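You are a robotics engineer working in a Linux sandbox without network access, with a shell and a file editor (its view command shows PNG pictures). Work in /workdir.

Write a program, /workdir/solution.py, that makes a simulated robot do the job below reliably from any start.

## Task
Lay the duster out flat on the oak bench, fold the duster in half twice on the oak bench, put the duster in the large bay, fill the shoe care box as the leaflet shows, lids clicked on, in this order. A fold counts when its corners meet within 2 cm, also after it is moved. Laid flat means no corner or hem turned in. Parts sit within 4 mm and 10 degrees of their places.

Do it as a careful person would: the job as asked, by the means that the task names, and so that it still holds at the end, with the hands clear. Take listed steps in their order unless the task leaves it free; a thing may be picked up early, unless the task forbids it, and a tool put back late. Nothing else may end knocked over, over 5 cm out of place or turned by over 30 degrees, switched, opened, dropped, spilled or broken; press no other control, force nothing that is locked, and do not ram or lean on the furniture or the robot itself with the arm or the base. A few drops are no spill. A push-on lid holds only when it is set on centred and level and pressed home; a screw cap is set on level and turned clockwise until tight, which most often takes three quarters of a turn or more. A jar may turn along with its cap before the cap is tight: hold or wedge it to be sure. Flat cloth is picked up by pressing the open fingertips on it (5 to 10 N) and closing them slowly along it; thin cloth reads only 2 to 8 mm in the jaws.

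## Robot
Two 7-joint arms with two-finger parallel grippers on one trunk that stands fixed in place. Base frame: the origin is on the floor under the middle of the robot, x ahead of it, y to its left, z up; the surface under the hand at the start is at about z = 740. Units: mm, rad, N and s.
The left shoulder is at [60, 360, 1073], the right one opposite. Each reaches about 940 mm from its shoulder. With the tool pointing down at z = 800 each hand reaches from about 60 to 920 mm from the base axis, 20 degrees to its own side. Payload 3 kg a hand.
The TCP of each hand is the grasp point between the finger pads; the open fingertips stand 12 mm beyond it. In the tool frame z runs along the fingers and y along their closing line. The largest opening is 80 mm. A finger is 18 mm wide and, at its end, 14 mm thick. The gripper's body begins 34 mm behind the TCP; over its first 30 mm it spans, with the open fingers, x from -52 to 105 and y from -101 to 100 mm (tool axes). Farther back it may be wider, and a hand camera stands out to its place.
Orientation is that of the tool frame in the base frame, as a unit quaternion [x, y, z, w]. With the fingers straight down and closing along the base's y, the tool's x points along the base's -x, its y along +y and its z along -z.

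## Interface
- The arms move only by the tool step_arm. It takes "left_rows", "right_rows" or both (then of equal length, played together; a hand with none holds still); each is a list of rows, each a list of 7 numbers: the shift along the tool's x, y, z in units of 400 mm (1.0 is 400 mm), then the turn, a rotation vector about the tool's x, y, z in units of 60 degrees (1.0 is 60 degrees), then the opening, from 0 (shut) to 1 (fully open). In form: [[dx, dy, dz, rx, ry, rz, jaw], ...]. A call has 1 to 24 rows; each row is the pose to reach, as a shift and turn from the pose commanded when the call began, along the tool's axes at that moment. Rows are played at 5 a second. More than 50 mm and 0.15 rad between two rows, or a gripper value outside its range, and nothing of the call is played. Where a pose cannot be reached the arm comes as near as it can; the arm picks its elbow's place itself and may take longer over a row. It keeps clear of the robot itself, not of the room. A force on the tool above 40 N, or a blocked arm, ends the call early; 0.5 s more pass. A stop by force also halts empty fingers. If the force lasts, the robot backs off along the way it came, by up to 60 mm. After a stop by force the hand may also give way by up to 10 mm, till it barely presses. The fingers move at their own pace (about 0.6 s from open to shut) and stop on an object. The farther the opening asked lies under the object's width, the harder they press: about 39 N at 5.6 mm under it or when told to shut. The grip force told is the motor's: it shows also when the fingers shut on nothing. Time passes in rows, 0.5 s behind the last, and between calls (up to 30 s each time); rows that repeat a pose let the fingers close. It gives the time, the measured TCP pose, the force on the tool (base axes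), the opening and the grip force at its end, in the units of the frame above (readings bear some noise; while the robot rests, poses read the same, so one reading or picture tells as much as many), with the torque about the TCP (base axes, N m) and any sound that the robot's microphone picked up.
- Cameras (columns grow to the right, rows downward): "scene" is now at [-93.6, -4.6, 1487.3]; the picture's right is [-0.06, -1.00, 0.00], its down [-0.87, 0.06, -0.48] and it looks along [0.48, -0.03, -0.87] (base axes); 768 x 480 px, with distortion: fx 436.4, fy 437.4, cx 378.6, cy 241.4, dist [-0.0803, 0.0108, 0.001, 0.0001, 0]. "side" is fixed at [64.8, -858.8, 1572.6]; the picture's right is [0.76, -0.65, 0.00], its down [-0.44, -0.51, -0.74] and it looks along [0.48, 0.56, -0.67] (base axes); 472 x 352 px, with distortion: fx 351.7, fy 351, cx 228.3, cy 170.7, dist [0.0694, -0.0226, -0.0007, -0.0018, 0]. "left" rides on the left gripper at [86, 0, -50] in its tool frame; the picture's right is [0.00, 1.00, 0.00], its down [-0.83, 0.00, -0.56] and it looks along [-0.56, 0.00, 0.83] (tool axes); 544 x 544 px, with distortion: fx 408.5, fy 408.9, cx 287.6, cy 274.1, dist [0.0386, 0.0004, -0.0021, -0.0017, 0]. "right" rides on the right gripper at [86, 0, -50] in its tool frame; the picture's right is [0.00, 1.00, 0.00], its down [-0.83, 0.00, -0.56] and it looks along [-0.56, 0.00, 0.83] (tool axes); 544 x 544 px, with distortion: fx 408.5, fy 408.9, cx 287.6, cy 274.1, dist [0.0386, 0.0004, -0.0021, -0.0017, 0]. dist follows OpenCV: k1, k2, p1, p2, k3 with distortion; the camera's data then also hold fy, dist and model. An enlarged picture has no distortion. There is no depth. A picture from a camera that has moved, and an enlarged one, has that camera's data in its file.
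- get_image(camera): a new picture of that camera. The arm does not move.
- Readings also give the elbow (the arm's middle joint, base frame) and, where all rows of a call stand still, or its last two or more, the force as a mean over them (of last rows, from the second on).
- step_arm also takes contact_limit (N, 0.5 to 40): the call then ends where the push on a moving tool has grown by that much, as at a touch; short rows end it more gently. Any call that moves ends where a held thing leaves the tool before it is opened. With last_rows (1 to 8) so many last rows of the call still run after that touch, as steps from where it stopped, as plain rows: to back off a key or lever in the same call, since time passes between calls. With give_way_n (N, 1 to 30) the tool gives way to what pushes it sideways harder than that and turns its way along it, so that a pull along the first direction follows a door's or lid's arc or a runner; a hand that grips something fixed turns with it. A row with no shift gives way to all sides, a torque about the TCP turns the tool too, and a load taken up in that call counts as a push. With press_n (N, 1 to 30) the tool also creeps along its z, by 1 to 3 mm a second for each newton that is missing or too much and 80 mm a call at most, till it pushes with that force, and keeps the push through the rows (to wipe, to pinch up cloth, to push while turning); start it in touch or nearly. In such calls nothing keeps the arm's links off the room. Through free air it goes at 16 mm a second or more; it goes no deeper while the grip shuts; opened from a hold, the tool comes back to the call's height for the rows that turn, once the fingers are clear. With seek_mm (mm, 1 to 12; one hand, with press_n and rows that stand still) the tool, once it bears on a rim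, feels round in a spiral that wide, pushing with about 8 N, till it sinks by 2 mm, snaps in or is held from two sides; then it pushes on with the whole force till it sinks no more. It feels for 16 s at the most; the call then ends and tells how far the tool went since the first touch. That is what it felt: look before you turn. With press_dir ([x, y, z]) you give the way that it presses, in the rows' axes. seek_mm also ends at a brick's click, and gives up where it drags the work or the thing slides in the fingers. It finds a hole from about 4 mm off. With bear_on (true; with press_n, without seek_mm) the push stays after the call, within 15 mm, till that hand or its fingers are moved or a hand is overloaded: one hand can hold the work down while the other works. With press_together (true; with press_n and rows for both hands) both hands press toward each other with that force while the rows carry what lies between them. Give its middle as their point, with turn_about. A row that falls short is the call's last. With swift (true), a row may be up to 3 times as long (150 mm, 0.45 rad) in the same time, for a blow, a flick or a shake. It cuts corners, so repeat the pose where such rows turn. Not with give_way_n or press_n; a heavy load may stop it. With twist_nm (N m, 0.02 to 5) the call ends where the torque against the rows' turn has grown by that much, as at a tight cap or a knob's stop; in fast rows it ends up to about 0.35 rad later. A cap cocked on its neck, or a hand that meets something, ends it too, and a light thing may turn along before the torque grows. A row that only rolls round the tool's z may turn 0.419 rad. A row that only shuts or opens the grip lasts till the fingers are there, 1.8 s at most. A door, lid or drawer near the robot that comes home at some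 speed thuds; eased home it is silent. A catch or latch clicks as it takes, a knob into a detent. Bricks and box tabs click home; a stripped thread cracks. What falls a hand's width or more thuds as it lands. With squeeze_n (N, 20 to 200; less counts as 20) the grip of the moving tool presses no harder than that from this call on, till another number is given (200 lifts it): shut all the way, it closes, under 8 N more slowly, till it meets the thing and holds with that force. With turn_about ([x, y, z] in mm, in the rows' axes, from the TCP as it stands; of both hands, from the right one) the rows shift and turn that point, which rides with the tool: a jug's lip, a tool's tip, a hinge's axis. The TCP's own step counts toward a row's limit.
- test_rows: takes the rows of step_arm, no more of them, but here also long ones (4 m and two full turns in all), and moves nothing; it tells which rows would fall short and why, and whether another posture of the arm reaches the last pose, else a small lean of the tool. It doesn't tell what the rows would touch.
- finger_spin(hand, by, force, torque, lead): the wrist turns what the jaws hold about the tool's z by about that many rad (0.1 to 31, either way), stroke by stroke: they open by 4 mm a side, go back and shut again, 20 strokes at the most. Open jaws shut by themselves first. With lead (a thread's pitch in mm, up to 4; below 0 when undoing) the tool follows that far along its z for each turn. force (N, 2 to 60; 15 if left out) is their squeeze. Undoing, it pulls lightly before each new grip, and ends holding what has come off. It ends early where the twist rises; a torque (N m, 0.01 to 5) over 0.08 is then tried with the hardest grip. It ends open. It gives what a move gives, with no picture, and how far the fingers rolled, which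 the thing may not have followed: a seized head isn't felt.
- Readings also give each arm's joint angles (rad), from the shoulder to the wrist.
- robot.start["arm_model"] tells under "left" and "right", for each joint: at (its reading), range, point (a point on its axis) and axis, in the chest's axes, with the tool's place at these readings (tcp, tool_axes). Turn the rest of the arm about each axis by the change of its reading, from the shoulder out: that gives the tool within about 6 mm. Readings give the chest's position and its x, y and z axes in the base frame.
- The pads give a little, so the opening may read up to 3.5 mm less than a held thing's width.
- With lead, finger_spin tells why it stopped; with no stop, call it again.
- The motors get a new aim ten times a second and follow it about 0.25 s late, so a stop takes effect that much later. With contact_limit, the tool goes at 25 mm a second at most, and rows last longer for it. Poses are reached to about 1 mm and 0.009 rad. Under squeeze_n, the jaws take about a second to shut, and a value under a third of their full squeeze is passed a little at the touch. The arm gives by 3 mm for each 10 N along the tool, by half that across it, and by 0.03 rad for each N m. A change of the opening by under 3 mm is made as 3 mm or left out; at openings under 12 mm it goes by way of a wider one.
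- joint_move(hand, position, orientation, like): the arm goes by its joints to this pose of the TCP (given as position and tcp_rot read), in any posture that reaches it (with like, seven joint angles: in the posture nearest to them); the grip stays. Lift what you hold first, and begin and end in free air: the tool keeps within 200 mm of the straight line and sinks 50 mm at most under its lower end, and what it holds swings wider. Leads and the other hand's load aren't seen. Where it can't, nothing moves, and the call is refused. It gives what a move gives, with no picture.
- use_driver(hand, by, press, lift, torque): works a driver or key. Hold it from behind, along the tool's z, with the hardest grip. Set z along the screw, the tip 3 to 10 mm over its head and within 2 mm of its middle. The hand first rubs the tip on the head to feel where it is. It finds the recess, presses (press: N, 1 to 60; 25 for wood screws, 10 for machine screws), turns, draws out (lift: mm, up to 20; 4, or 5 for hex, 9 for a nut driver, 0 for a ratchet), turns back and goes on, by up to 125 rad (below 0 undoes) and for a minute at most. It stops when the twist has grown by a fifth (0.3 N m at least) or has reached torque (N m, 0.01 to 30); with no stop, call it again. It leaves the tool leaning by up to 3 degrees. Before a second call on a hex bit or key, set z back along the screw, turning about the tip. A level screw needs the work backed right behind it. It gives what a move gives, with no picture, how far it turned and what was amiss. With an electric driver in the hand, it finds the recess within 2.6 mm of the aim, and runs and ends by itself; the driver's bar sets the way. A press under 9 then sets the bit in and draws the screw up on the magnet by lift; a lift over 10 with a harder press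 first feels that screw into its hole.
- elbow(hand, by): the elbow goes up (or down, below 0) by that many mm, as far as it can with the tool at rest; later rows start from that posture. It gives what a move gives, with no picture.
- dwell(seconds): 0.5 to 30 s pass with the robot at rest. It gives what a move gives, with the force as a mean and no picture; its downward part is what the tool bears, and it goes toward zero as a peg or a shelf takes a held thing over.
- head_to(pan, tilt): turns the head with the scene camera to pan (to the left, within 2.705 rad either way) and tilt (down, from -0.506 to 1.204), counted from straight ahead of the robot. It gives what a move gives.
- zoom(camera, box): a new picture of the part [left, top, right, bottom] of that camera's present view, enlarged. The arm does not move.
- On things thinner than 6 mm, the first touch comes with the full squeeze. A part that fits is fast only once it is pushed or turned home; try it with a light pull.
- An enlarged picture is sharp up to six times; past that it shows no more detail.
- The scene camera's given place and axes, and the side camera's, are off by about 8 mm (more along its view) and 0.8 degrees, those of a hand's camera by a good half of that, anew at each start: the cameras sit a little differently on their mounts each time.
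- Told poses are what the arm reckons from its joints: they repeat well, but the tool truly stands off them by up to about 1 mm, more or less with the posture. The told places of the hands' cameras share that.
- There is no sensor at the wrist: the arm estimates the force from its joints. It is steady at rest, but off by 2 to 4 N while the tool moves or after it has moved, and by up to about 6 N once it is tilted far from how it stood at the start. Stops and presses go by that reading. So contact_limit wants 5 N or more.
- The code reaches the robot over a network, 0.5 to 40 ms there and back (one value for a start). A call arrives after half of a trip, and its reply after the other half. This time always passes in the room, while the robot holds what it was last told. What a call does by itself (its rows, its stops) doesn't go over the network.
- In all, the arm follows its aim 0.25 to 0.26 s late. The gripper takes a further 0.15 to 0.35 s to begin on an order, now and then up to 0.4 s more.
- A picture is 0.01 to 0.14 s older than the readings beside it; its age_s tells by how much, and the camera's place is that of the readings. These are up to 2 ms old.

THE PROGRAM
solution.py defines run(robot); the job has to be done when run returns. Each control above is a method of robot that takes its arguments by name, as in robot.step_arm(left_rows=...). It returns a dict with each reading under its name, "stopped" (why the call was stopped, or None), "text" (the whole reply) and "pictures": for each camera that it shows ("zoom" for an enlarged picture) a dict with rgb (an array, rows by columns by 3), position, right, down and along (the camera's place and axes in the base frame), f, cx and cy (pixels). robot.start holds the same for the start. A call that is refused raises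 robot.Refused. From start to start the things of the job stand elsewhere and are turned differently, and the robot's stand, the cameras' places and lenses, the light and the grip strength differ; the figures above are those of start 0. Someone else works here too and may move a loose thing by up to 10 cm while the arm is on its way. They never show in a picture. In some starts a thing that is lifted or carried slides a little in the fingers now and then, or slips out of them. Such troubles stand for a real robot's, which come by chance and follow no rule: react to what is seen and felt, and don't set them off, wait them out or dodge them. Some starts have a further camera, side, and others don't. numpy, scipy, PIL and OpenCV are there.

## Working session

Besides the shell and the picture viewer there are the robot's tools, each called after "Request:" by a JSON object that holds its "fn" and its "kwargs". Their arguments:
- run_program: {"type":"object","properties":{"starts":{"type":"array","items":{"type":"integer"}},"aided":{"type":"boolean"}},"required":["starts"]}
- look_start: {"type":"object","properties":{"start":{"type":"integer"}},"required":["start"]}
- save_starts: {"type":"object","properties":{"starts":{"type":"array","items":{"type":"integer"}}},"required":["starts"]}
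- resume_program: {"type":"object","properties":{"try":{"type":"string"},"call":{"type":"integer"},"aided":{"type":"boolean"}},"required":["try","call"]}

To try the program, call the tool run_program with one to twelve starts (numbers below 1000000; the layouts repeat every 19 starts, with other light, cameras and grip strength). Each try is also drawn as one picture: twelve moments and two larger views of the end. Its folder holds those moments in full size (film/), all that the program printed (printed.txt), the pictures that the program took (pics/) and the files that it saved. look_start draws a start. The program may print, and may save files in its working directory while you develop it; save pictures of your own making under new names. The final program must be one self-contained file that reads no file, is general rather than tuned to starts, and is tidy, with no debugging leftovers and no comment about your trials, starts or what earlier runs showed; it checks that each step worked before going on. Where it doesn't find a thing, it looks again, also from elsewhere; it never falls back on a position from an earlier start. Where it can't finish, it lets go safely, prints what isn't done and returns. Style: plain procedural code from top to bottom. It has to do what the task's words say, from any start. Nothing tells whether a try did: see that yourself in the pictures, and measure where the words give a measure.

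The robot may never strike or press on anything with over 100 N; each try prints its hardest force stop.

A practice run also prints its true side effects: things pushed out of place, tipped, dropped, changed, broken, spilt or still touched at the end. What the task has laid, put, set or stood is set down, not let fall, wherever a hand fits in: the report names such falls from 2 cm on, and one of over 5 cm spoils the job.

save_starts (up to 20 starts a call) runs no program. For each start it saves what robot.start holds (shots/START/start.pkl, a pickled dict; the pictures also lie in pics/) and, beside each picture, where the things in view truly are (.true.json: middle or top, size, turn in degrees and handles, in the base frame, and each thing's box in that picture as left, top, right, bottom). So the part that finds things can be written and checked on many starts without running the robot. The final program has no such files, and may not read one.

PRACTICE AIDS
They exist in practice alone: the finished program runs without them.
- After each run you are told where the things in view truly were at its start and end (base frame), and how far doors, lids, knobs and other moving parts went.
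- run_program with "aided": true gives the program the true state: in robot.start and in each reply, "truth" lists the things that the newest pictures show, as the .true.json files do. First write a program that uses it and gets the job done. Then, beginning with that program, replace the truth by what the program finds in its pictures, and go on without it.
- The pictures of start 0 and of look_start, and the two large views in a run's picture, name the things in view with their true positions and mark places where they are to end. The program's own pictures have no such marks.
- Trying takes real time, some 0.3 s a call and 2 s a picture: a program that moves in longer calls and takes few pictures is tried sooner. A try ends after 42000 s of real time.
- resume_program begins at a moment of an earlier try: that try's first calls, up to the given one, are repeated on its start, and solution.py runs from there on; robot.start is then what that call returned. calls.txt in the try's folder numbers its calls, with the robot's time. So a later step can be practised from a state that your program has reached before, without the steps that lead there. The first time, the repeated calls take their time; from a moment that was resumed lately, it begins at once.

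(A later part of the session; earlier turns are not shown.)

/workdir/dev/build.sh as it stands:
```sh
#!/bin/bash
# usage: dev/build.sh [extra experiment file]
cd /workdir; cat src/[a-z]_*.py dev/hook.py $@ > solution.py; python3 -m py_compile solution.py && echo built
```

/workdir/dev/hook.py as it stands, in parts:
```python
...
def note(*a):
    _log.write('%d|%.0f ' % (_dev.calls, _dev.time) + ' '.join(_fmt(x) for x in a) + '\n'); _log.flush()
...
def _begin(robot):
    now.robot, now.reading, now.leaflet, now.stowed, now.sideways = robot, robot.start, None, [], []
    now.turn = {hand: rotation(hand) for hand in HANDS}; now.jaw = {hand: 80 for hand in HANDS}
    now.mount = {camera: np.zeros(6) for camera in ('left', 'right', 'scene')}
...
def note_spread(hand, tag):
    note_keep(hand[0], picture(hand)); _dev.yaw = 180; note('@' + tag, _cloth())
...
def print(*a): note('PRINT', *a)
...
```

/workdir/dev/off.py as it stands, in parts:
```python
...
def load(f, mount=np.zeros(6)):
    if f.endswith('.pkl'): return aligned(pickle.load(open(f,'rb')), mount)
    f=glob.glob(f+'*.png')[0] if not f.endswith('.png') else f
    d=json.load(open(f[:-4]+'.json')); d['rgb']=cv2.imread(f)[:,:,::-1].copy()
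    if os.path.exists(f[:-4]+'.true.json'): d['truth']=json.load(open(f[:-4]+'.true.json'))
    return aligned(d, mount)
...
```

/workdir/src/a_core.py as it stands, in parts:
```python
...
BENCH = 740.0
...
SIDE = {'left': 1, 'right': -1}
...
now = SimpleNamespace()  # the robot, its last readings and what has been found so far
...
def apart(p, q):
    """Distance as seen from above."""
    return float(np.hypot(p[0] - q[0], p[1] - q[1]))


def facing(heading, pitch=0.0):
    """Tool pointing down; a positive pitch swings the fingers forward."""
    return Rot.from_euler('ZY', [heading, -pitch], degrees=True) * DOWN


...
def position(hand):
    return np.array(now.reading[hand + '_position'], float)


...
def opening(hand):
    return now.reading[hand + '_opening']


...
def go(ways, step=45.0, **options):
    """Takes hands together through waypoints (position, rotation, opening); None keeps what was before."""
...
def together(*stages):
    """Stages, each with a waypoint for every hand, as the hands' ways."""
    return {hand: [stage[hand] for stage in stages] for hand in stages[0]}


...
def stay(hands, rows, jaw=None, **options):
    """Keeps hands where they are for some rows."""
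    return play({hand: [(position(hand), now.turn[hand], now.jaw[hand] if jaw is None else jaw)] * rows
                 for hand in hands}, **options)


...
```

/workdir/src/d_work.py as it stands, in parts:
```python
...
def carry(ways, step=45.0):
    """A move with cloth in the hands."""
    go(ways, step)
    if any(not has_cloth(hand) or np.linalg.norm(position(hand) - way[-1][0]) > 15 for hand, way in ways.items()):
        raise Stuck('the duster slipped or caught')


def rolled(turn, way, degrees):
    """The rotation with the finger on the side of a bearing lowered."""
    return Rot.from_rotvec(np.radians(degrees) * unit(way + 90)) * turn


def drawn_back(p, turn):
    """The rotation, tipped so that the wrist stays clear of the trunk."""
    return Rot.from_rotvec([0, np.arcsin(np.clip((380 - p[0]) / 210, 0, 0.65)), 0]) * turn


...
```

```bash
cd /workdir; cat dev/hook.py
```

```text
import os, re, sys, time, json, pickle, traceback
_log = open('log.txt', 'w')
_t0 = time.time()
NAME = {'tin': 'polish tin', 'lid': 'polish lid', 'brush': 'shining brush', 'dauber': 'polish dauber', 'fallen dauber': 'polish dauber'}
def _fmt(x):
    if isinstance(x, np.ndarray): x = x.tolist()
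    if isinstance(x, (float, np.floating)): return ('%.2f' if abs(x) < 1 else '%.1f') % x
    if isinstance(x, (list, tuple)): return '[' + ','.join(_fmt(v) for v in x) + ']'
    return str(x)
def note(*a):
    _log.write('%d|%.0f ' % (_dev.calls, _dev.time) + ' '.join(_fmt(x) for x in a) + '\n'); _log.flush()
_dev = SimpleNamespace(calls=0, time=0, truth=[], pics=0)
def startno():
    m = re.search(r'start(\d+)', os.getcwd())
    return int(m.group(1)) if m else int(os.environ.get('MOCK', 0))
def true_things(name): return [x for x in _dev.truth if x['name'] == NAME.get(name, name)]
def truth(kind, near):
    t = true_things(kind)
    if not t: return ''
    t = min(t, key=lambda x: apart(x['centre'], near))
    return 'true-est ' + _fmt([t['centre'][0] - near[0], t['centre'][1] - near[1], t['foot_top_z'][1] - near[2]]) + ' tilt %s' % t['tilt']
def truth_box(pose, found):
    t = true_things('shoe care box')
    if not t: return ''
    p = placed(from_box(pose[:3]), [*t[0]['centre'][:2], BENCH, wrap(t[0]['yaw'] + 90, now.box[3], 180)])[0]
    return 'true-est ' + _fmt((p - found[:3])[:2])
class _Wrap:
    def __init__(s, robot): s._r = robot; s.start = robot.start; s.Refused = robot.Refused
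    def __getattr__(s, name):
        def call(**kw):
            r = getattr(s._r, name)(**kw); _dev.calls += 1; _dev.time = r.get('time', _dev.time)
            if r.get('pictures'):
                _dev.pics += 1
                t = r.get('truth'); _dev.truth = (t['things'] if isinstance(t, dict) else t) or []
            elif name != 'test_rows':
                extra = [l for l in r['text'].split('\n') if l and not l.startswith(('left_', 'right_', 'time', 'chest', 'head', 'left joints', 'right joints', 'stops so far')) and 'as much as was asked' not in l]
                if extra: note('  TEXT', ' / '.join(e[:230] for e in extra))
            return r
        return call
def note_save():
    pickle.dump({k: v for k, v in vars(now).items() if k not in ('robot', 'reading')}, open('state_%03d.pkl' % _dev.calls, 'wb'))
def _load(robot, f):
    vars(now).update(pickle.load(open('/workdir/runs/' + f, 'rb'))); now.robot, now.reading = robot, robot.start
def _begin(robot):
    now.robot, now.reading, now.leaflet, now.stowed, now.sideways = robot, robot.start, None, [], []
    now.turn = {hand: rotation(hand) for hand in HANDS}; now.jaw = {hand: 80 for hand in HANDS}
    now.mount = {camera: np.zeros(6) for camera in ('left', 'right', 'scene')}
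def note_keep(name, pic):
    d = {k: v for k, v in pic.items() if isinstance(k, str)}; d['truth'] = _dev.truth
    pickle.dump(d, open('my_%03d%s.pkl' % (_dev.calls, name), 'wb'))
def note_corner(tag, p):
    d = true_things('duster')
    if not d: return note('corner', tag, p)
    c = np.array(d[0]['own_corners']); near = [i for i in range(4) if apart(c[i], p) < 40]
    note('corner', tag, p, 'true-est', ['c%d' % i + _fmt((c[i] - p).round().astype(int)) for i in near])
def _layers(d):
    c = np.array(d[0]['own_corners'], float)
    return c[[1, 2, 3, 0]]   # top, bottom, second, third
def _cloth():
    d = true_things('duster')
    if not d: return ''
    c = np.array(d[0]['own_corners']); pairs = [(i, j) for i in range(4) for j in range(i)]
    far = max(np.linalg.norm(c[i] - c[j]) for i, j in pairs); flat = max(apart(c[i], c[j]) for i, j in pairs); l = _layers(d)
    m = [1, -_dev.side, 1]
    if far < 80: return 'SPREAD %.0f/%.0f' % (far, flat) + _fmt((placed(l[:3] - l[3], [0, 0, 0, -_dev.yaw]) * m).round().astype(int)) + ' z%d' % l[3][2]
    if d[0]['lies_open'] < 0.6 and apart(c[0], c[1]) < 70: return 'FOLD1 L' + _fmt(placed(c[1] - c[0], [0, 0, 0, -_dev.yaw])[0].round().astype(int)) + ' R' + _fmt(placed(c[2] - c[3], [0, 0, 0, -_dev.yaw])[0].round().astype(int)) + _fmt(c[[0, 3], 2].astype(int))
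    return 'OPEN %s ' % d[0]['lies_open'] + _fmt(c.astype(int))
_dev.yaw = 0; _dev.side = 1
def note_sheet(s):
    if s is not None: _dev.yaw = s.yaw
    note(_cloth(), s and (s.sides.round().astype(int), round(s.stray), round(s.yaw)))
def note_cloth(tag):
    note_keep('d', close_up(now.duster, 240)); note(tag, _cloth())
def note_hand(hand, tag):
    note_keep(hand[0], picture(hand)); d = true_things('duster')
    if d:
        c = np.array(d[0]['own_corners']); p = at(position(hand), BENCH)
        c = _layers(d); note(tag, ['TB23'[i] + _fmt(((c[i] - p) * [-1, 1, 1]).round().astype(int)) for i in (0, 3, 2, 1) if apart(c[i], p) < 185])
def note_spread(hand, tag):
    note_keep(hand[0], picture(hand)); _dev.yaw = 180; note('@' + tag, _cloth())
def note_fold(tag, hand, p):
    note_keep(hand[0], picture(hand)); d = true_things('duster')
    if d:
        c = np.array(d[0]['own_corners']); i, j = (1, 0) if hand == 'left' else (2, 3)
        note('F', tag, hand, 'top', (c[i] - at(p, BENCH)).round().astype(int), 'bottom', (c[j] - at(p, BENCH)).round().astype(int))
def note_drop(hand, name, way):
    if (hand, *name) in _dev.drop:
        _dev.drop.remove((hand, *name)); p = at(position(hand), way[0][0][2]); share = 0.45 + 0.1 * (variant() % 5)
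        a, b = p + (way[0][0] - p) * share, p + (way[0][0] - p) * (share + 0.2)
        go({hand: [(p, None, None), (a, None, None), (b, None, 40)]}, step=25); note('DROP', hand, name); way[:] = [(b, now.turn[hand], None)]
def note_aim(name, offset):
    if not _dev.truth: return
    note_keep('a', picture('right')); t, b = true_things(name[0]), true_things('shoe care box')
    if not t or not b: return
    t = min(t, key=lambda x: np.linalg.norm(np.array(x['centre']) - position('right')))
    g = placed(from_box(home(name)[:3]), [*b[0]['centre'][:2], BENCH, wrap(b[0]['yaw'] + 90, now.box[3], 180)])[0]
    top = position('right') + rotation('right').apply(offset)
    note('AIM', name[0], placed([t['centre'][0] - g[0], t['centre'][1] - g[1], t['foot_top_z'][1] - top[2]], [0, 0, 0, -heading_of('right')])[0], 'tilt', t['tilt'], 'side', np.median(now.sideways or [0]))
_dev.drop = []
def variant(): return STARTS.index(startno()) if startno() in globals().get('STARTS', []) else 0
_run = globals().get('run')
def print(*a): note('PRINT', *a)
def run(robot):
    try: (globals().get('main') or _run)(_Wrap(robot))
    except Exception:
        note(traceback.format_exc())
    note('END real', time.time() - _t0)
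```

```bash
cd /workdir && python3 tmp/g4.py 070 071 2>&1 | cut -c1-200
```

```text
  st     M   Lx   Ly   Rx   Ry  top  dT   dB   z3   z2   Tx   Ty  B-2x B-2y  2x   2y  spr  oL   oR
 522   2.4   -5    3   -9    2  -1.1  15    7   39   45  -19   -7   -1   -4    0    4   22  3.3  4.1
 515   3.2   -6    2   -9    0  -0.5  14   13   36   37  -18   -7   -4   -8    3    7   25  4.8  4.4
 516   0.5   -2    5   -2    1  -0.5  15   12   35   35  -16   -6   -4   -3    1    4   20  4.0  4.9
 518  -0.5    2   10   -1    5  -0.2   0    5   44   45   -5    2    0    4    5    0   12  3.7  4.8
 519   1.7   -3    4   -4    2  -0.1  15    8   46   52  -17   -6   -1   -3    0    6   21  4.0  4.6
 528   1.7   -1    6   -5    8   0.2  17    2   34   44  -17   -7    1    4   -7   -9   18  4.1  3.7
 538  -0.2   -2    2    4  -15   0.3  14   20   39   38  -12   -4  -16  -20    7   12   26  4.8  4.1
 539   0.7    2   10   -1   -1   1.0   3    7   45   46   -3    2   -1   -3    5    2    9  4.0  6.4
 520   3.0   -3    7   -4    0   1.2  14   14   34   39  -16   -6  -12  -14    2    5   21  4.2  3.9
 543  -0.2    5   11    1   -5   1.3  13   21   30   30  -14   -8  -12  -14    3    7   23  4.0  3.2
 536   0.6    5   11   -2   -4   1.3   8   13   32   36  -13   -5  -11  -17    0   12   21  4.1  4.3
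 524   4.5   -3    4   -7   10   2.0  11    8   43   48  -15   -5   -3    2    1    4   20  4.2  4.6
 514   1.1    2    7    3   -7   2.4   3    8   37   36   -6   -2    1   -4    3    2   10  4.2  4.8
 517   3.4    0    8   -4    5   2.4  17   15   34   38  -17   -9   -6   -6    1    4   22  3.8  3.5
 525   1.0    5    8    3  -10   3.0   0   11   43   42   -6    1   -6  -10   11   16   23  3.9  3.9
 534   2.3    3    9    0   -4   3.0   4    5   41   41   -7   -1   -1   -4    4    6   13  4.0  4.8
 533   2.5    5   11   -1   -3   3.5   1    7   41   40   -2   -1   -1   -4   10    8   15  4.4  5.1
 537   2.3    5    6    1   -1   3.8   1   20   48   39  -10    0  -11   -7   21   20   37  3.8  3.6
 547   2.4    5   16    2    1   4.2  -2   18   50   24    1    7  -16  -13   28   30   41  4.4  5.4
 544   2.7    8   16    1   -2   5.0   3   14   45   53   -3   10   -8  -10   -2   -5   26  3.9  5.9
 535   2.6    6   17    5    0   5.3   9   17   35   37  -13   -1  -13   -6    1    0   15  3.7  4.7
 532  10.9   -1    7    1    4  10.9  18    4   34   52  -18   -7    3    3   -7   -8   19  4.0  5.3
 541   9.2    6   10    2    1  11.2   2   18   43   39   -6    5  -14   -7    9    2   16  3.6  3.8
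```

```bash
cd /workdir && python3 - <<'E'
import pickle,glob
f=sorted(glob.glob('runs/071_start533/my_*e.pkl')+glob.glob('runs/071_start533/my_*d.pkl'))
print(f[-3:])
d=pickle.load(open(f[-1],'rb'))
for t in d['truth']:
    if 'duster' in t['name']: print(t)
E
ls runs/071_start533 | grep -v my_ | head -30; cat tmp/g2.py; cat tmp/g4.py
```

```text
['runs/071_start533/my_477e.pkl']
{'name': 'duster', 'centre': [542.0, -501.0, 752.0], 'corners': [[461.0, -445.0, 754.0], [489.0, -588.0, 760.0], [626.0, -552.0, 752.0], [604.0, -418.0, 763.0]], 'top_z': 776.0, 'own_corners': [[461.0, -449.0, 751.0], [461.0, -446.0, 749.0], [461.0, -445.0, 754.0], [464.0, -446.0, 753.0]], 'lies_open': 0.25}
calls.txt
film
film.png
log.txt
pics
printed.txt
solution.py
state_028.pkl
state_058.pkl
state_132.pkl
state_158.pkl
state_204.pkl
state_236.pkl
state_267.pkl
state_301.pkl
state_345.pkl
state_379.pkl
state_411.pkl
state_442.pkl
state_474.pkl
import re, glob, sys, json, numpy as np
for r in sys.argv[1:]:
  for i, d in enumerate(sorted(glob.glob('/workdir/runs/%s_start*' % r))):
    t = open(d + '/log.txt').read()
    ev = []
    for l in t.split('\n'):
        m = re.search(r'FOLD1 (L\S* R\[[^]]*\])', l)
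        if m:
            if ev and ev[-1].startswith('L['): ev.pop()
            ev.append(m.group(1))
        m = re.search(r'(bay )?SPREAD (\d+)/\d+(\[\[.*?\]\])', l)
        if m:
            tag = re.search(r'@(\w+)', l)
            e = ('bay' if m.group(1) else tag.group(1)[:3].upper() + ':' if tag else 'S') + m.group(2) + ' ' + str(np.array(json.loads(m.group(3)))[:, :2].tolist()).replace(' ', '')[1:-1]
            if not m.group(1) and not tag: e += ' y' + l.rstrip(']').split(',')[-1]
            if not (ev and ev[-1][0] == e[0] and not tag): ev.append(e)
        m = re.search(r'(hang2?|single) \[(T.*)\]', l)
        if m and '-v' in sys.argv: ev.append(m.group(1) + ' ' + m.group(2))
        m = re.search(r'pinched \[\[right,\S*,([\d.]+)\]\]|regrip ([\d.]+)', l)
        if m and ev: ev.append('p' + (m.group(1) or 'r' + m.group(2)))
        if 'PRINT' in l or 'trouble' in l or 'Traceback' in l: ev.append(l.split(' ', 1)[-1][:70])
    print(d[-3:], i, ' | '.join(ev)[:400])
import re, glob, sys, json, numpy as np
rows=[]
for r in sys.argv[1:]:
  for d in sorted(glob.glob('/workdir/runs/%s_start*' % r)):
    t=open(d+'/log.txt').read()
    m=re.search(r'M true-est (\S+)',t)
    if not m: continue
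    f=re.findall(r'FOLD1 L(\[.*?\]) R(\[.*?\])',t[:m.start()])
    s=re.search(r'SPREAD (\d+)/\d+(\[\[.*?\]\])',t[m.end():]); h=re.search(r'hang \[T(\[.*?\]),3(\[.*?\]),2(\[.*?\]),B(\[.*?\])',t[m.end():])
    p=re.search(r'pinched \[\[left,(\[.*?\]),([\d.]+)\],\[right,(\[.*?\]),([\d.]+)',t[m.end():])
    if not (f and s and h and p): continue
    L,R=map(json.loads,f[-1]); S=np.array(json.loads(s.group(2))); H=np.array([json.loads(g) for g in h.groups()]); M=float(m.group(1))
    rows.append([int(d[-3:]),M,L[0],L[1],R[0],R[1],M+(L[0]+R[0])/4,H[0,2]-H[1,2],H[3,2]-H[2,2],H[1,2],H[2,2],*S[0,:2],*(S[1,:2]-S[2,:2]),*S[2,:2],int(s.group(1)),float(p.group(2)),float(p.group(4))])
rows=np.array(rows); np.save('/workdir/tmp/rows.npy',rows)
print('  st     M   Lx   Ly   Rx   Ry  top  dT   dB   z3   z2   Tx   Ty  B-2x B-2y  2x   2y  spr  oL   oR')
for r in rows[np.argsort(rows[:,6])]: print('%4d %5.1f %4d %4d %4d %4d %5.1f %3d %4d %4d %4d %4d %4d %4d %4d %4d %4d %4d %4.1f %4.1f'%tuple(r))
```

```bash
cd /workdir && python3 tmp/g2.py 071 -v 2>&1 | cut -c1-260 | head -120
```

```text
532 0 L[-1,7,12] R[1,4,6] | hang T[-18,-10,52],3[1,-13,34],2[7,-23,52],B[18,-23,56] | LAN:19 [-18,-7],[-4,-5],[-7,-8] | pr4.2 | REG:20 [-20,-1],[-6,-2],[-8,-5] | LAN:21 [-21,1],[-7,-2],[-9,-4] | S22 [-20,-8],[-5,-4],[-6,-8] y205 | p5.1 | bay8 [-6,-2],[-4,-5],[
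533 1 L[5,11,12] R[-1,-3,1] | hang T[-10,-4,42],3[7,-12,41],2[16,-2,40],B[29,-8,47] | LAN:15 [-2,-1],[9,4],[10,8] | pr6.8 | REG:9 [-4,0],[3,0],[4,4] | LAN:9 [-4,2],[2,1],[4,3] | S9 [-3,0],[3,1],[4,5] y202 | p4.1 | bay5 [3,1],[4,2],[2,4] | PRINT All done.
534 2 L[3,9,11] R[0,-4,2] | hang T[-22,-15,45],3[-8,-26,41],2[0,-18,41],B[9,-26,46] | LAN:13 [-7,-1],[3,2],[4,6] | pr4.3 | REG:14 [-8,1],[2,3],[5,5] | LAN:14 [-9,2],[3,3],[5,5] | S14 [-9,-2],[3,4],[3,7] y202 | p5.1 | bay8 [-4,1],[-2,2],[1,6] | PRINT Stopped: t
535 3 L[6,17,13] R[5,0,3] | hang T[-13,-3,44],3[3,-15,35],2[16,-11,37],B[27,-18,54] | LAN:15 [-13,-1],[-12,-6],[1,0] | pr3.4 | REG:17 [-13,2],[-13,-3],[2,1] | LAN:17 [-13,2],[-15,-3],[1,0] | S17 [-13,0],[-14,-5],[1,0] y189 | p4.7 | bay22 [-12,1],[-19,-9],[-1,0
536 4 L[5,11,13] R[-2,-4,0] | hang T[-4,-4,40],3[7,-12,32],2[22,7,36],B[29,-13,49] | LAN:21 [-13,-5],[-11,-5],[0,12] | pr3.6 | REG:21 [-14,-4],[-11,-4],[1,11] | LAN:21 [-14,-1],[-11,-1],[3,12] | S21 [-14,-3],[-11,-3],[1,12] y189 | p1.9 | bay23 [-14,-5],[-15,-6
537 5 L[5,6,12] R[1,-1,1] | hang T[-21,-17,49],3[-2,-30,48],2[17,-12,39],B[33,-27,59] | LAN:37 [-10,0],[10,13],[21,20] | pr4.8 | REG:37 [-10,1],[11,13],[24,15] | LAN:37 [-12,1],[6,12],[22,16] | S38 [-12,-4],[1,13],[16,21] y197 | p3.1 | bay21 [-2,0],[4,15],[9,1
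538 6 L[-2,2,12] R[4,-15,0] | hang T[-2,-13,53],3[17,-17,39],2[19,-4,38],B[39,-25,58] | LAN:26 [-12,-4],[-9,-8],[7,12] | pr3.9 | REG:25 [-13,-3],[-7,-5],[8,11] | LAN:25 [-13,-2],[-7,-4],[8,11] | S26 [-13,-6],[-6,-5],[6,12] y191 | p3.4 | bay15 [-3,-2],[-4,-2],[
539 7 L[2,10,12] R[-1,-1,1] | hang T[-9,-11,48],3[11,-23,45],2[19,-18,46],B[25,-26,53] | LAN:9 [-3,2],[4,-1],[5,2] | pr6.8 | REG:8 [-5,3],[0,-1],[1,1] | LAN:7 [-3,3],[-1,-2],[1,0] | S7 [-4,3],[0,-1],[1,1] y200 | p4.4 | bay9 [1,5],[-1,-3],[0,0] | PRINT All done
541 8 L[6,10,4] R[2,1,2] | hang T[-8,-1,45],3[-4,-13,43],2[23,-12,39],B[29,-22,57] | LAN:16 [-6,5],[-5,-5],[9,2] | pr3.8 | REG:17 [-7,5],[-4,-2],[10,2] | LAN:18 [-9,5],[-6,-2],[9,2] | S18 [-10,3],[-5,-3],[8,4] y192 | p4.1 | bay12 [-5,1],[-6,-4],[5,2] | PRINT A
543 9 L[5,11,13] R[1,-5,0] | hang T[-1,-9,43],3[16,-11,30],2[24,-3,30],B[28,-24,51] | LAN:23 [-14,-8],[-9,-7],[3,7] | pr6.3 | REG:23 [-15,-6],[-9,-5],[4,7] | LAN:21 [-14,-6],[-10,-4],[3,7] | S21 [-14,-6],[-11,-5],[3,7] y181 | p0.00 | p0.00 | p0.00 | p3.1 | bay
544 10 L[8,16,13] R[1,-2,1] | hang T[-14,6,48],3[10,-12,45],2[20,-12,53],B[34,-23,67] | LAN:26 [-3,10],[-10,-15],[-2,-5] | pr7.8 | REG:30 [-4,8],[-15,-20],[-2,-7] | LAN:32 [2,9],[-25,-7],[-7,-4] | S29 [-4,8],[-14,-18],[-3,-7] y212 | p3.5 | bay24 [2,9],[-7,-13]
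547 11 L[5,16,14] R[2,1,2] | hang T[-28,-8,48],3[-14,-28,50],2[-9,3,24],B[2,-11,42] | LAN:41 [1,7],[12,17],[28,30] | pr5.4 | REG:41 [2,7],[18,18],[33,25] | LAN:42 [2,6],[19,17],[35,23] | S41 [1,6],[16,20],[31,27] y189 | p3.0 | bay37 [2,6],[3,13],[19,31] | PRIN
```

```bash
cd /workdir && python3 tmp/g2.py 070 2>&1 | cut -c1-330; for d in runs/070_start*; do echo $(basename $d) $(grep -h ' crest \[' $d/log.txt | tail -1 | cut -c1-150); done
```

```text
513 0 trouble the duster is not in sight | trouble something is in the way of the fingers | PRINT Stopped the duster does not lie flat
514 1 L[2,7,12] R[3,-7,0] | LAN:10 [-6,-2],[4,-2],[3,2] | pr6.7 | REG:8 [-6,0],[-1,-2],[1,2] | LAN:8 [-6,1],[-1,-2],[1,2] | S8 [-6,-2],[0,-2],[0,1] y206 | p3.4 | bay6 [0,2],[1,-3],[1,0]
515 2 L[-6,2,14] R[-9,0,0] | LAN:25 [-18,-7],[-1,-1],[3,7] | pr3.4 | REG:25 [-18,-7],[1,1],[3,6] | LAN:30 [-14,27],[0,5],[3,12] | S30 [-13,27],[-1,6],[3,12] y178 | p2.0 | bay19 [-12,-2],[-13,0],[2,10]
516 3 L[-2,5,11] R[-2,1,1] | LAN:20 [-16,-6],[-3,1],[1,4] | pr5.1 | REG:20 [-16,-4],[-1,2],[2,3] | LAN:21 [-16,-2],[-1,4],[3,4] | S19 [-15,-5],[-2,4],[1,4] y192 | p3.6 | bay8 [-3,-1],[0,2],[1,3]
517 4 L[0,8,14] R[-4,5,4] | LAN:22 [-17,-9],[-5,-2],[1,4] | pr3.5 | REG:23 [-19,-4],[-9,1],[2,4] | LAN:36 [-8,35],[-10,2],[1,5] | S36 [-20,30],[-10,-2],[0,5] y200 | p4.9 | bay6 [-4,2],[-3,0],[0,3]
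518 5 L[2,10,13] R[-1,5,3] | LAN:12 [-5,2],[5,4],[5,0] | pr6.8 | REG:13 [-5,3],[6,3],[6,0] | LAN:13 [-4,4],[6,1],[5,-2] | S12 [-5,2],[5,3],[5,0] y199 | p5.4 | bay7 [-1,3],[2,2],[2,2]
519 6 L[-3,4,15] R[-4,2,1] | LAN:21 [-17,-6],[-1,3],[0,6] | pr3.7 | REG:21 [-17,-5],[-4,3],[1,6] | LAN:14 [-10,0],[-9,-2],[1,6] | S14 [-11,0],[-10,-1],[1,6] y182 | p3.0 | bay9 [-4,1],[-4,3],[2,6]
520 7 L[-3,7,12] R[-4,0,1] | LAN:21 [-16,-6],[-10,-9],[2,5] | pr6.9 | REG:22 [-18,-4],[-16,-7],[2,5] | LAN:22 [-17,-6],[-15,-9],[2,4] | S21 [-18,-7],[-15,-10],[1,4] y182 | p3.3 | bay9 [-4,0],[-5,-3],[0,3]
522 8 L[-5,3,12] R[-9,2,0] | LAN:22 [-19,-7],[-1,0],[0,4] | pr3.7 | REG:22 [-19,-5],[-3,2],[0,5] | LAN:32 [-14,29],[-6,3],[0,8] | S32 [-15,29],[-5,3],[0,8] y182 | p1.9 | bay31 [-12,28],[-14,0],[0,7]
524 9 L[-3,4,13] R[-7,10,6] | LAN:20 [-15,-5],[-2,6],[1,4] | pr3.8 | REG:19 [-16,-3],[-4,2],[2,3] | LAN:20 [-16,-4],[-3,1],[3,3] | S19 [-15,-7],[-4,0],[2,2] y192 | p3.0 | bay9 [-2,-1],[0,1],[2,1]
525 10 L[5,8,13] R[3,-10,0] | LAN:23 [-6,1],[5,6],[11,16] | pr4.1 | REG:25 [-7,1],[8,7],[13,16] | LAN:31 [9,30],[-2,6],[16,11] | S31 [-11,29],[-1,5],[9,18] y206 | p1.6 | bay19 [-4,3],[-7,2],[7,15]
528 11 L[-1,6,13] R[-5,8,7] | LAN:18 [-17,-7],[-6,-5],[-7,-9] | pr4.1 | REG:18 [-17,-4],[-4,-1],[-6,-5] | LAN:18 [-18,-2],[-5,1],[-6,-4] | S18 [-16,-8],[-5,-2],[-4,-7] y198 | p3.4 | bay9 [-5,-4],[-4,-2],[-2,-5]
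070_start513
070_start514 149|235 crest [T[91,116,1],3[90,122,2],2[88,123,4],B[92,120,6]]
070_start515 141|222 crest [T[35,112,1],3[55,140,1],2[43,142,4],B[49,139,13]]
070_start516 140|220 crest [T[44,131,1],3[34,145,3],2[30,145,5],B[30,143,7]]
070_start517 141|223 crest [T[27,113,1],3[48,143,1],2[43,143,4],B[50,135,7]]
070_start518 141|234 crest [T[51,130,1],3[52,135,2],2[52,140,4],B[48,141,8]]
070_start519 143|228 crest [T[16,145,1],3[11,155,2],2[6,154,4],B[16,146,9]]
070_start520 141|217 crest [T[9,139,1],3[-4,152,1],2[-8,151,3],B[10,143,5]]
070_start522 140|224 crest [T[-7,130,1],3[15,154,1],2[8,151,3],B[14,148,4]]
070_start524 143|227 crest [T[18,138,1],3[6,148,1],2[3,150,2],B[7,144,8]]
070_start525 164|253 crest [T[0,128,1],3[13,160,3],2[-7,159,1],B[8,157,9]]
070_start528 138|220 crest [T[19,135,1],3[5,148,3],2[12,146,2],B[7,144,9]]
```

```bash
cd /workdir && for s in 515 517 519 522 525; do echo $s; grep -hE ' hang2? \[|@landed|@regr' runs/070_start$s/log.txt | cut -c1-150; done; grep -n "hang2" -B12 -A10 dev/d_work_070.py.txt | cut -c1-170
```

```text
515
105|162 hang [T[-5,-14,50],3[12,-16,36],2[15,-9,37],B[28,-21,50]]
107|166 @landed SPREAD 25/25[[-18,-7,0],[-1,-1,1],[3,7,1]] z741
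114|179 @regripped SPREAD 25/25[[-18,-7,0],[1,1,2],[3,6,1]] z741
117|187 @landed2 SPREAD 30/30[[-14,27,0],[0,5,2],[3,12,1]] z741
517
104|158 hang [T[-25,-12,51],3[-5,-16,34],2[5,-9,38],B[17,-23,53]]
106|162 @landed SPREAD 22/22[[-17,-9,-1],[-5,-2,2],[1,4,2]] z742
113|176 @regripped SPREAD 23/22[[-19,-4,-1],[-9,1,4],[2,4,1]] z742
116|184 @landed2 SPREAD 36/36[[-8,35,0],[-10,2,6],[1,5,2]] z741
519
107|164 hang [T[0,-14,61],3[20,-22,46],2[30,-16,52],B[40,-22,60]]
109|169 @landed SPREAD 21/21[[-17,-6,-1],[-1,3,4],[0,6,1]] z742
116|184 @regripped SPREAD 21/21[[-17,-5,-1],[-4,3,6],[1,6,2]] z742
119|193 @landed2 SPREAD 14/13[[-10,0,-1],[-9,-2,7],[1,6,2]] z742
522
104|163 hang [T[-7,-16,54],3[12,-22,39],2[13,-14,45],B[21,-22,52]]
106|168 @landed SPREAD 22/22[[-19,-7,0],[-1,0,2],[0,4,2]] z741
113|180 @regripped SPREAD 22/21[[-19,-5,0],[-3,2,2],[0,5,2]] z741
116|188 @landed2 SPREAD 32/32[[-14,29,0],[-6,3,3],[0,8,2]] z741
525
128|192 hang [T[-6,-12,43],3[12,-23,43],2[22,-8,42],B[34,-21,53]]
130|197 @landed SPREAD 23/23[[-6,1,-2],[5,6,2],[11,16,-2]] z743
137|209 @regripped SPREAD 25/25[[-7,1,-2],[8,7,2],[13,16,-2]] z743
140|218 @landed2 SPREAD 31/31[[9,30,0],[-2,6,2],[16,11,0]] z741
```

```bash
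cd /workdir && for s in 517 522 520; do echo $s; ls runs/070_start$s/state*; sed -n '102,115p' runs/070_start$s/calls.txt | cut -c1-110; grep -E "@regr| hang " runs/070_start$s/log.txt | cut -c1-40; tail -1 runs/070_start$s/log.txt; done; ls runs | grep -v start | head; cat dev/y_dauber.py | head -30
```

```text
517
102 153.3 s step_arm
103 158.0 s step_arm
104 158.0 s get_image
105 162.3 s step_arm
106 162.3 s get_image
107 165.0 s step_arm
108 166.3 s step_arm
109 168.0 s step_arm
110 169.6 s step_arm
111 172.9 s step_arm
112 175.5 s joint_move
113 175.5 s get_image
114 178.8 s step_arm
115 183.9 s step_arm
104|158 hang [T[-25,-12,51],3[-5,-16,34]
113|176 @regripped SPREAD 23/22[[-19,-4,
150|232 END real 2057.8
522
102 158.7 s step_arm
103 163.3 s step_arm
104 163.3 s get_image
105 167.6 s step_arm
106 167.7 s get_image
107 169.6 s step_arm
108 171.0 s step_arm
109 172.3 s step_arm
110 173.4 s step_arm
111 176.8 s step_arm
112 179.6 s joint_move
113 179.6 s get_image
114 182.7 s step_arm
115 187.6 s step_arm
104|163 hang [T[-7,-16,54],3[12,-22,39],
113|180 @regripped SPREAD 22/21[[-19,-5,
151|234 END real 1927.0
520
102 149.5 s step_arm
103 151.2 s step_arm
104 151.9 s step_arm
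105 156.8 s step_arm
106 156.8 s get_image
107 161.2 s step_arm
108 161.2 s get_image
109 163.1 s step_arm
110 164.4 s step_arm
111 170.2 s step_arm
112 171.8 s step_arm
113 175.5 s step_arm
114 180.4 s joint_move
115 180.4 s get_image
106|157 hang [T[-6,-8,48],3[8,-12,34],2[
115|180 @regripped SPREAD 22/22[[-18,-4,
148|225 END real 1898.1
STARTS = [228, 230, 234, 239, 240, 243]
def main(robot):
    try:
        _begin(robot); get_bearings()
        take_corner('right', -45, across=False); bay = placed(BAY, now.box)[0]
        go({'right': [(at(position('right'), BENCH + 330), None, None), (at(bay + [0, 0, 0], BENCH + 400), facing(0), None), (at(bay, BENCH + 60), None, None)]}, 30)
        let_fall(['right'], 40); park('right'); find_box()
        _dev.drop = [('left', 'dauber', 'cream'), ('right', 'dauber', 'black')]
        for name in [('brush', 'brown'), ('dauber', 'cream'), ('dauber', 'black')]:
            note('=====', name)
            try: fill(name)
            except Stuck as e: note('PRINT Stopped', e); stand_clear()
            note_save()
    except Stuck as e: note('PRINT Stopped', e)ls: cannot access 'runs/070_start517/state*': No such file or directory
ls: cannot access 'runs/070_start522/state*': No such file or directory
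ls: cannot access 'runs/070_start520/state*': No such file or directory
```

```bash
cd /workdir && cat > dev/z0.py <<'E'
def _resume(robot):
    _begin(robot); now.jaw = {h: 0 if opening(h) < 12 else opening(h) for h in HANDS}
    now.edge = position('left')[0] + 28
    g = SimpleNamespace(half=apart(position('left'), position('right')) / 2, lane=(position('left')[1] + position('right')[1]) / 2, pitch=10)
    return g
def held(g, x, z, lean=0):
    return {hand: (p, rolled(drawn_back(p, facing(-90 * SIDE[hand], g.pitch)), 0, lean), None)
            for hand in HANDS for p in [np.array([now.edge + x, g.lane + g.half * SIDE[hand], BENCH + z])]}
def land(g, lean=0):
    way = ((-28, 95, 0), (0, 78, 0.2), (60, 65, 0.6), (140, 45, 1), (170, 21 + lean / 8, 1))
    carry(together(*(held(g, x, z, lean * s) for x, z, s in way)), 18)
    note_spread('right', 'landed')
def regrip(g):
    stay(HANDS, 2, 15)
    go({hand: [(position(hand) + [0, g.half + 4, 0], None, None)] for hand in HANDS}, step=14)
    stay(['right'], 2, 0, squeeze_n=60)
    note('regrip', opening('right'))
    go({'left': [(position('left') + [0, 60, 80], None, 80)]})
    go({'left': [(position('left') + [100, 200, 150], None, 80)]})
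    note_spread('right', 'regripped')
def drag(g, way, tag, step=18):
    go({'right': [(np.array([now.edge + x, g.lane + g.half + 4, BENCH + z]), rolled(facing(90, g.pitch), 0, lean), None) for x, z, lean in way]}, step)
    note_spread('right', tag)
E
cat > dev/z1.py <<'E'
def main(robot):
    g = _resume(robot); land(g); regrip(g)
    drag(g, ((170, 60, 0), (150, 100, 0), (130, 118, 0)), 'up118')
    drag(g, ((175, 85, 0), (205, 50, 0), (220, 22, 0)), 'down118')
    drag(g, ((220, 60, 0), (195, 105, 0), (160, 135, 0)), 'up135')
    drag(g, ((210, 100, 0), (250, 55, 0), (270, 22, 0)), 'down135')
    drag(g, ((270, 60, 0), (240, 110, 0), (180, 150, 0)), 'up150')
    drag(g, ((215, 125, 0), (265, 70, 0), (300, 22, 0)), 'down150')
E
dev/build.sh dev/z0.py dev/z1.py
```

```text
built
```

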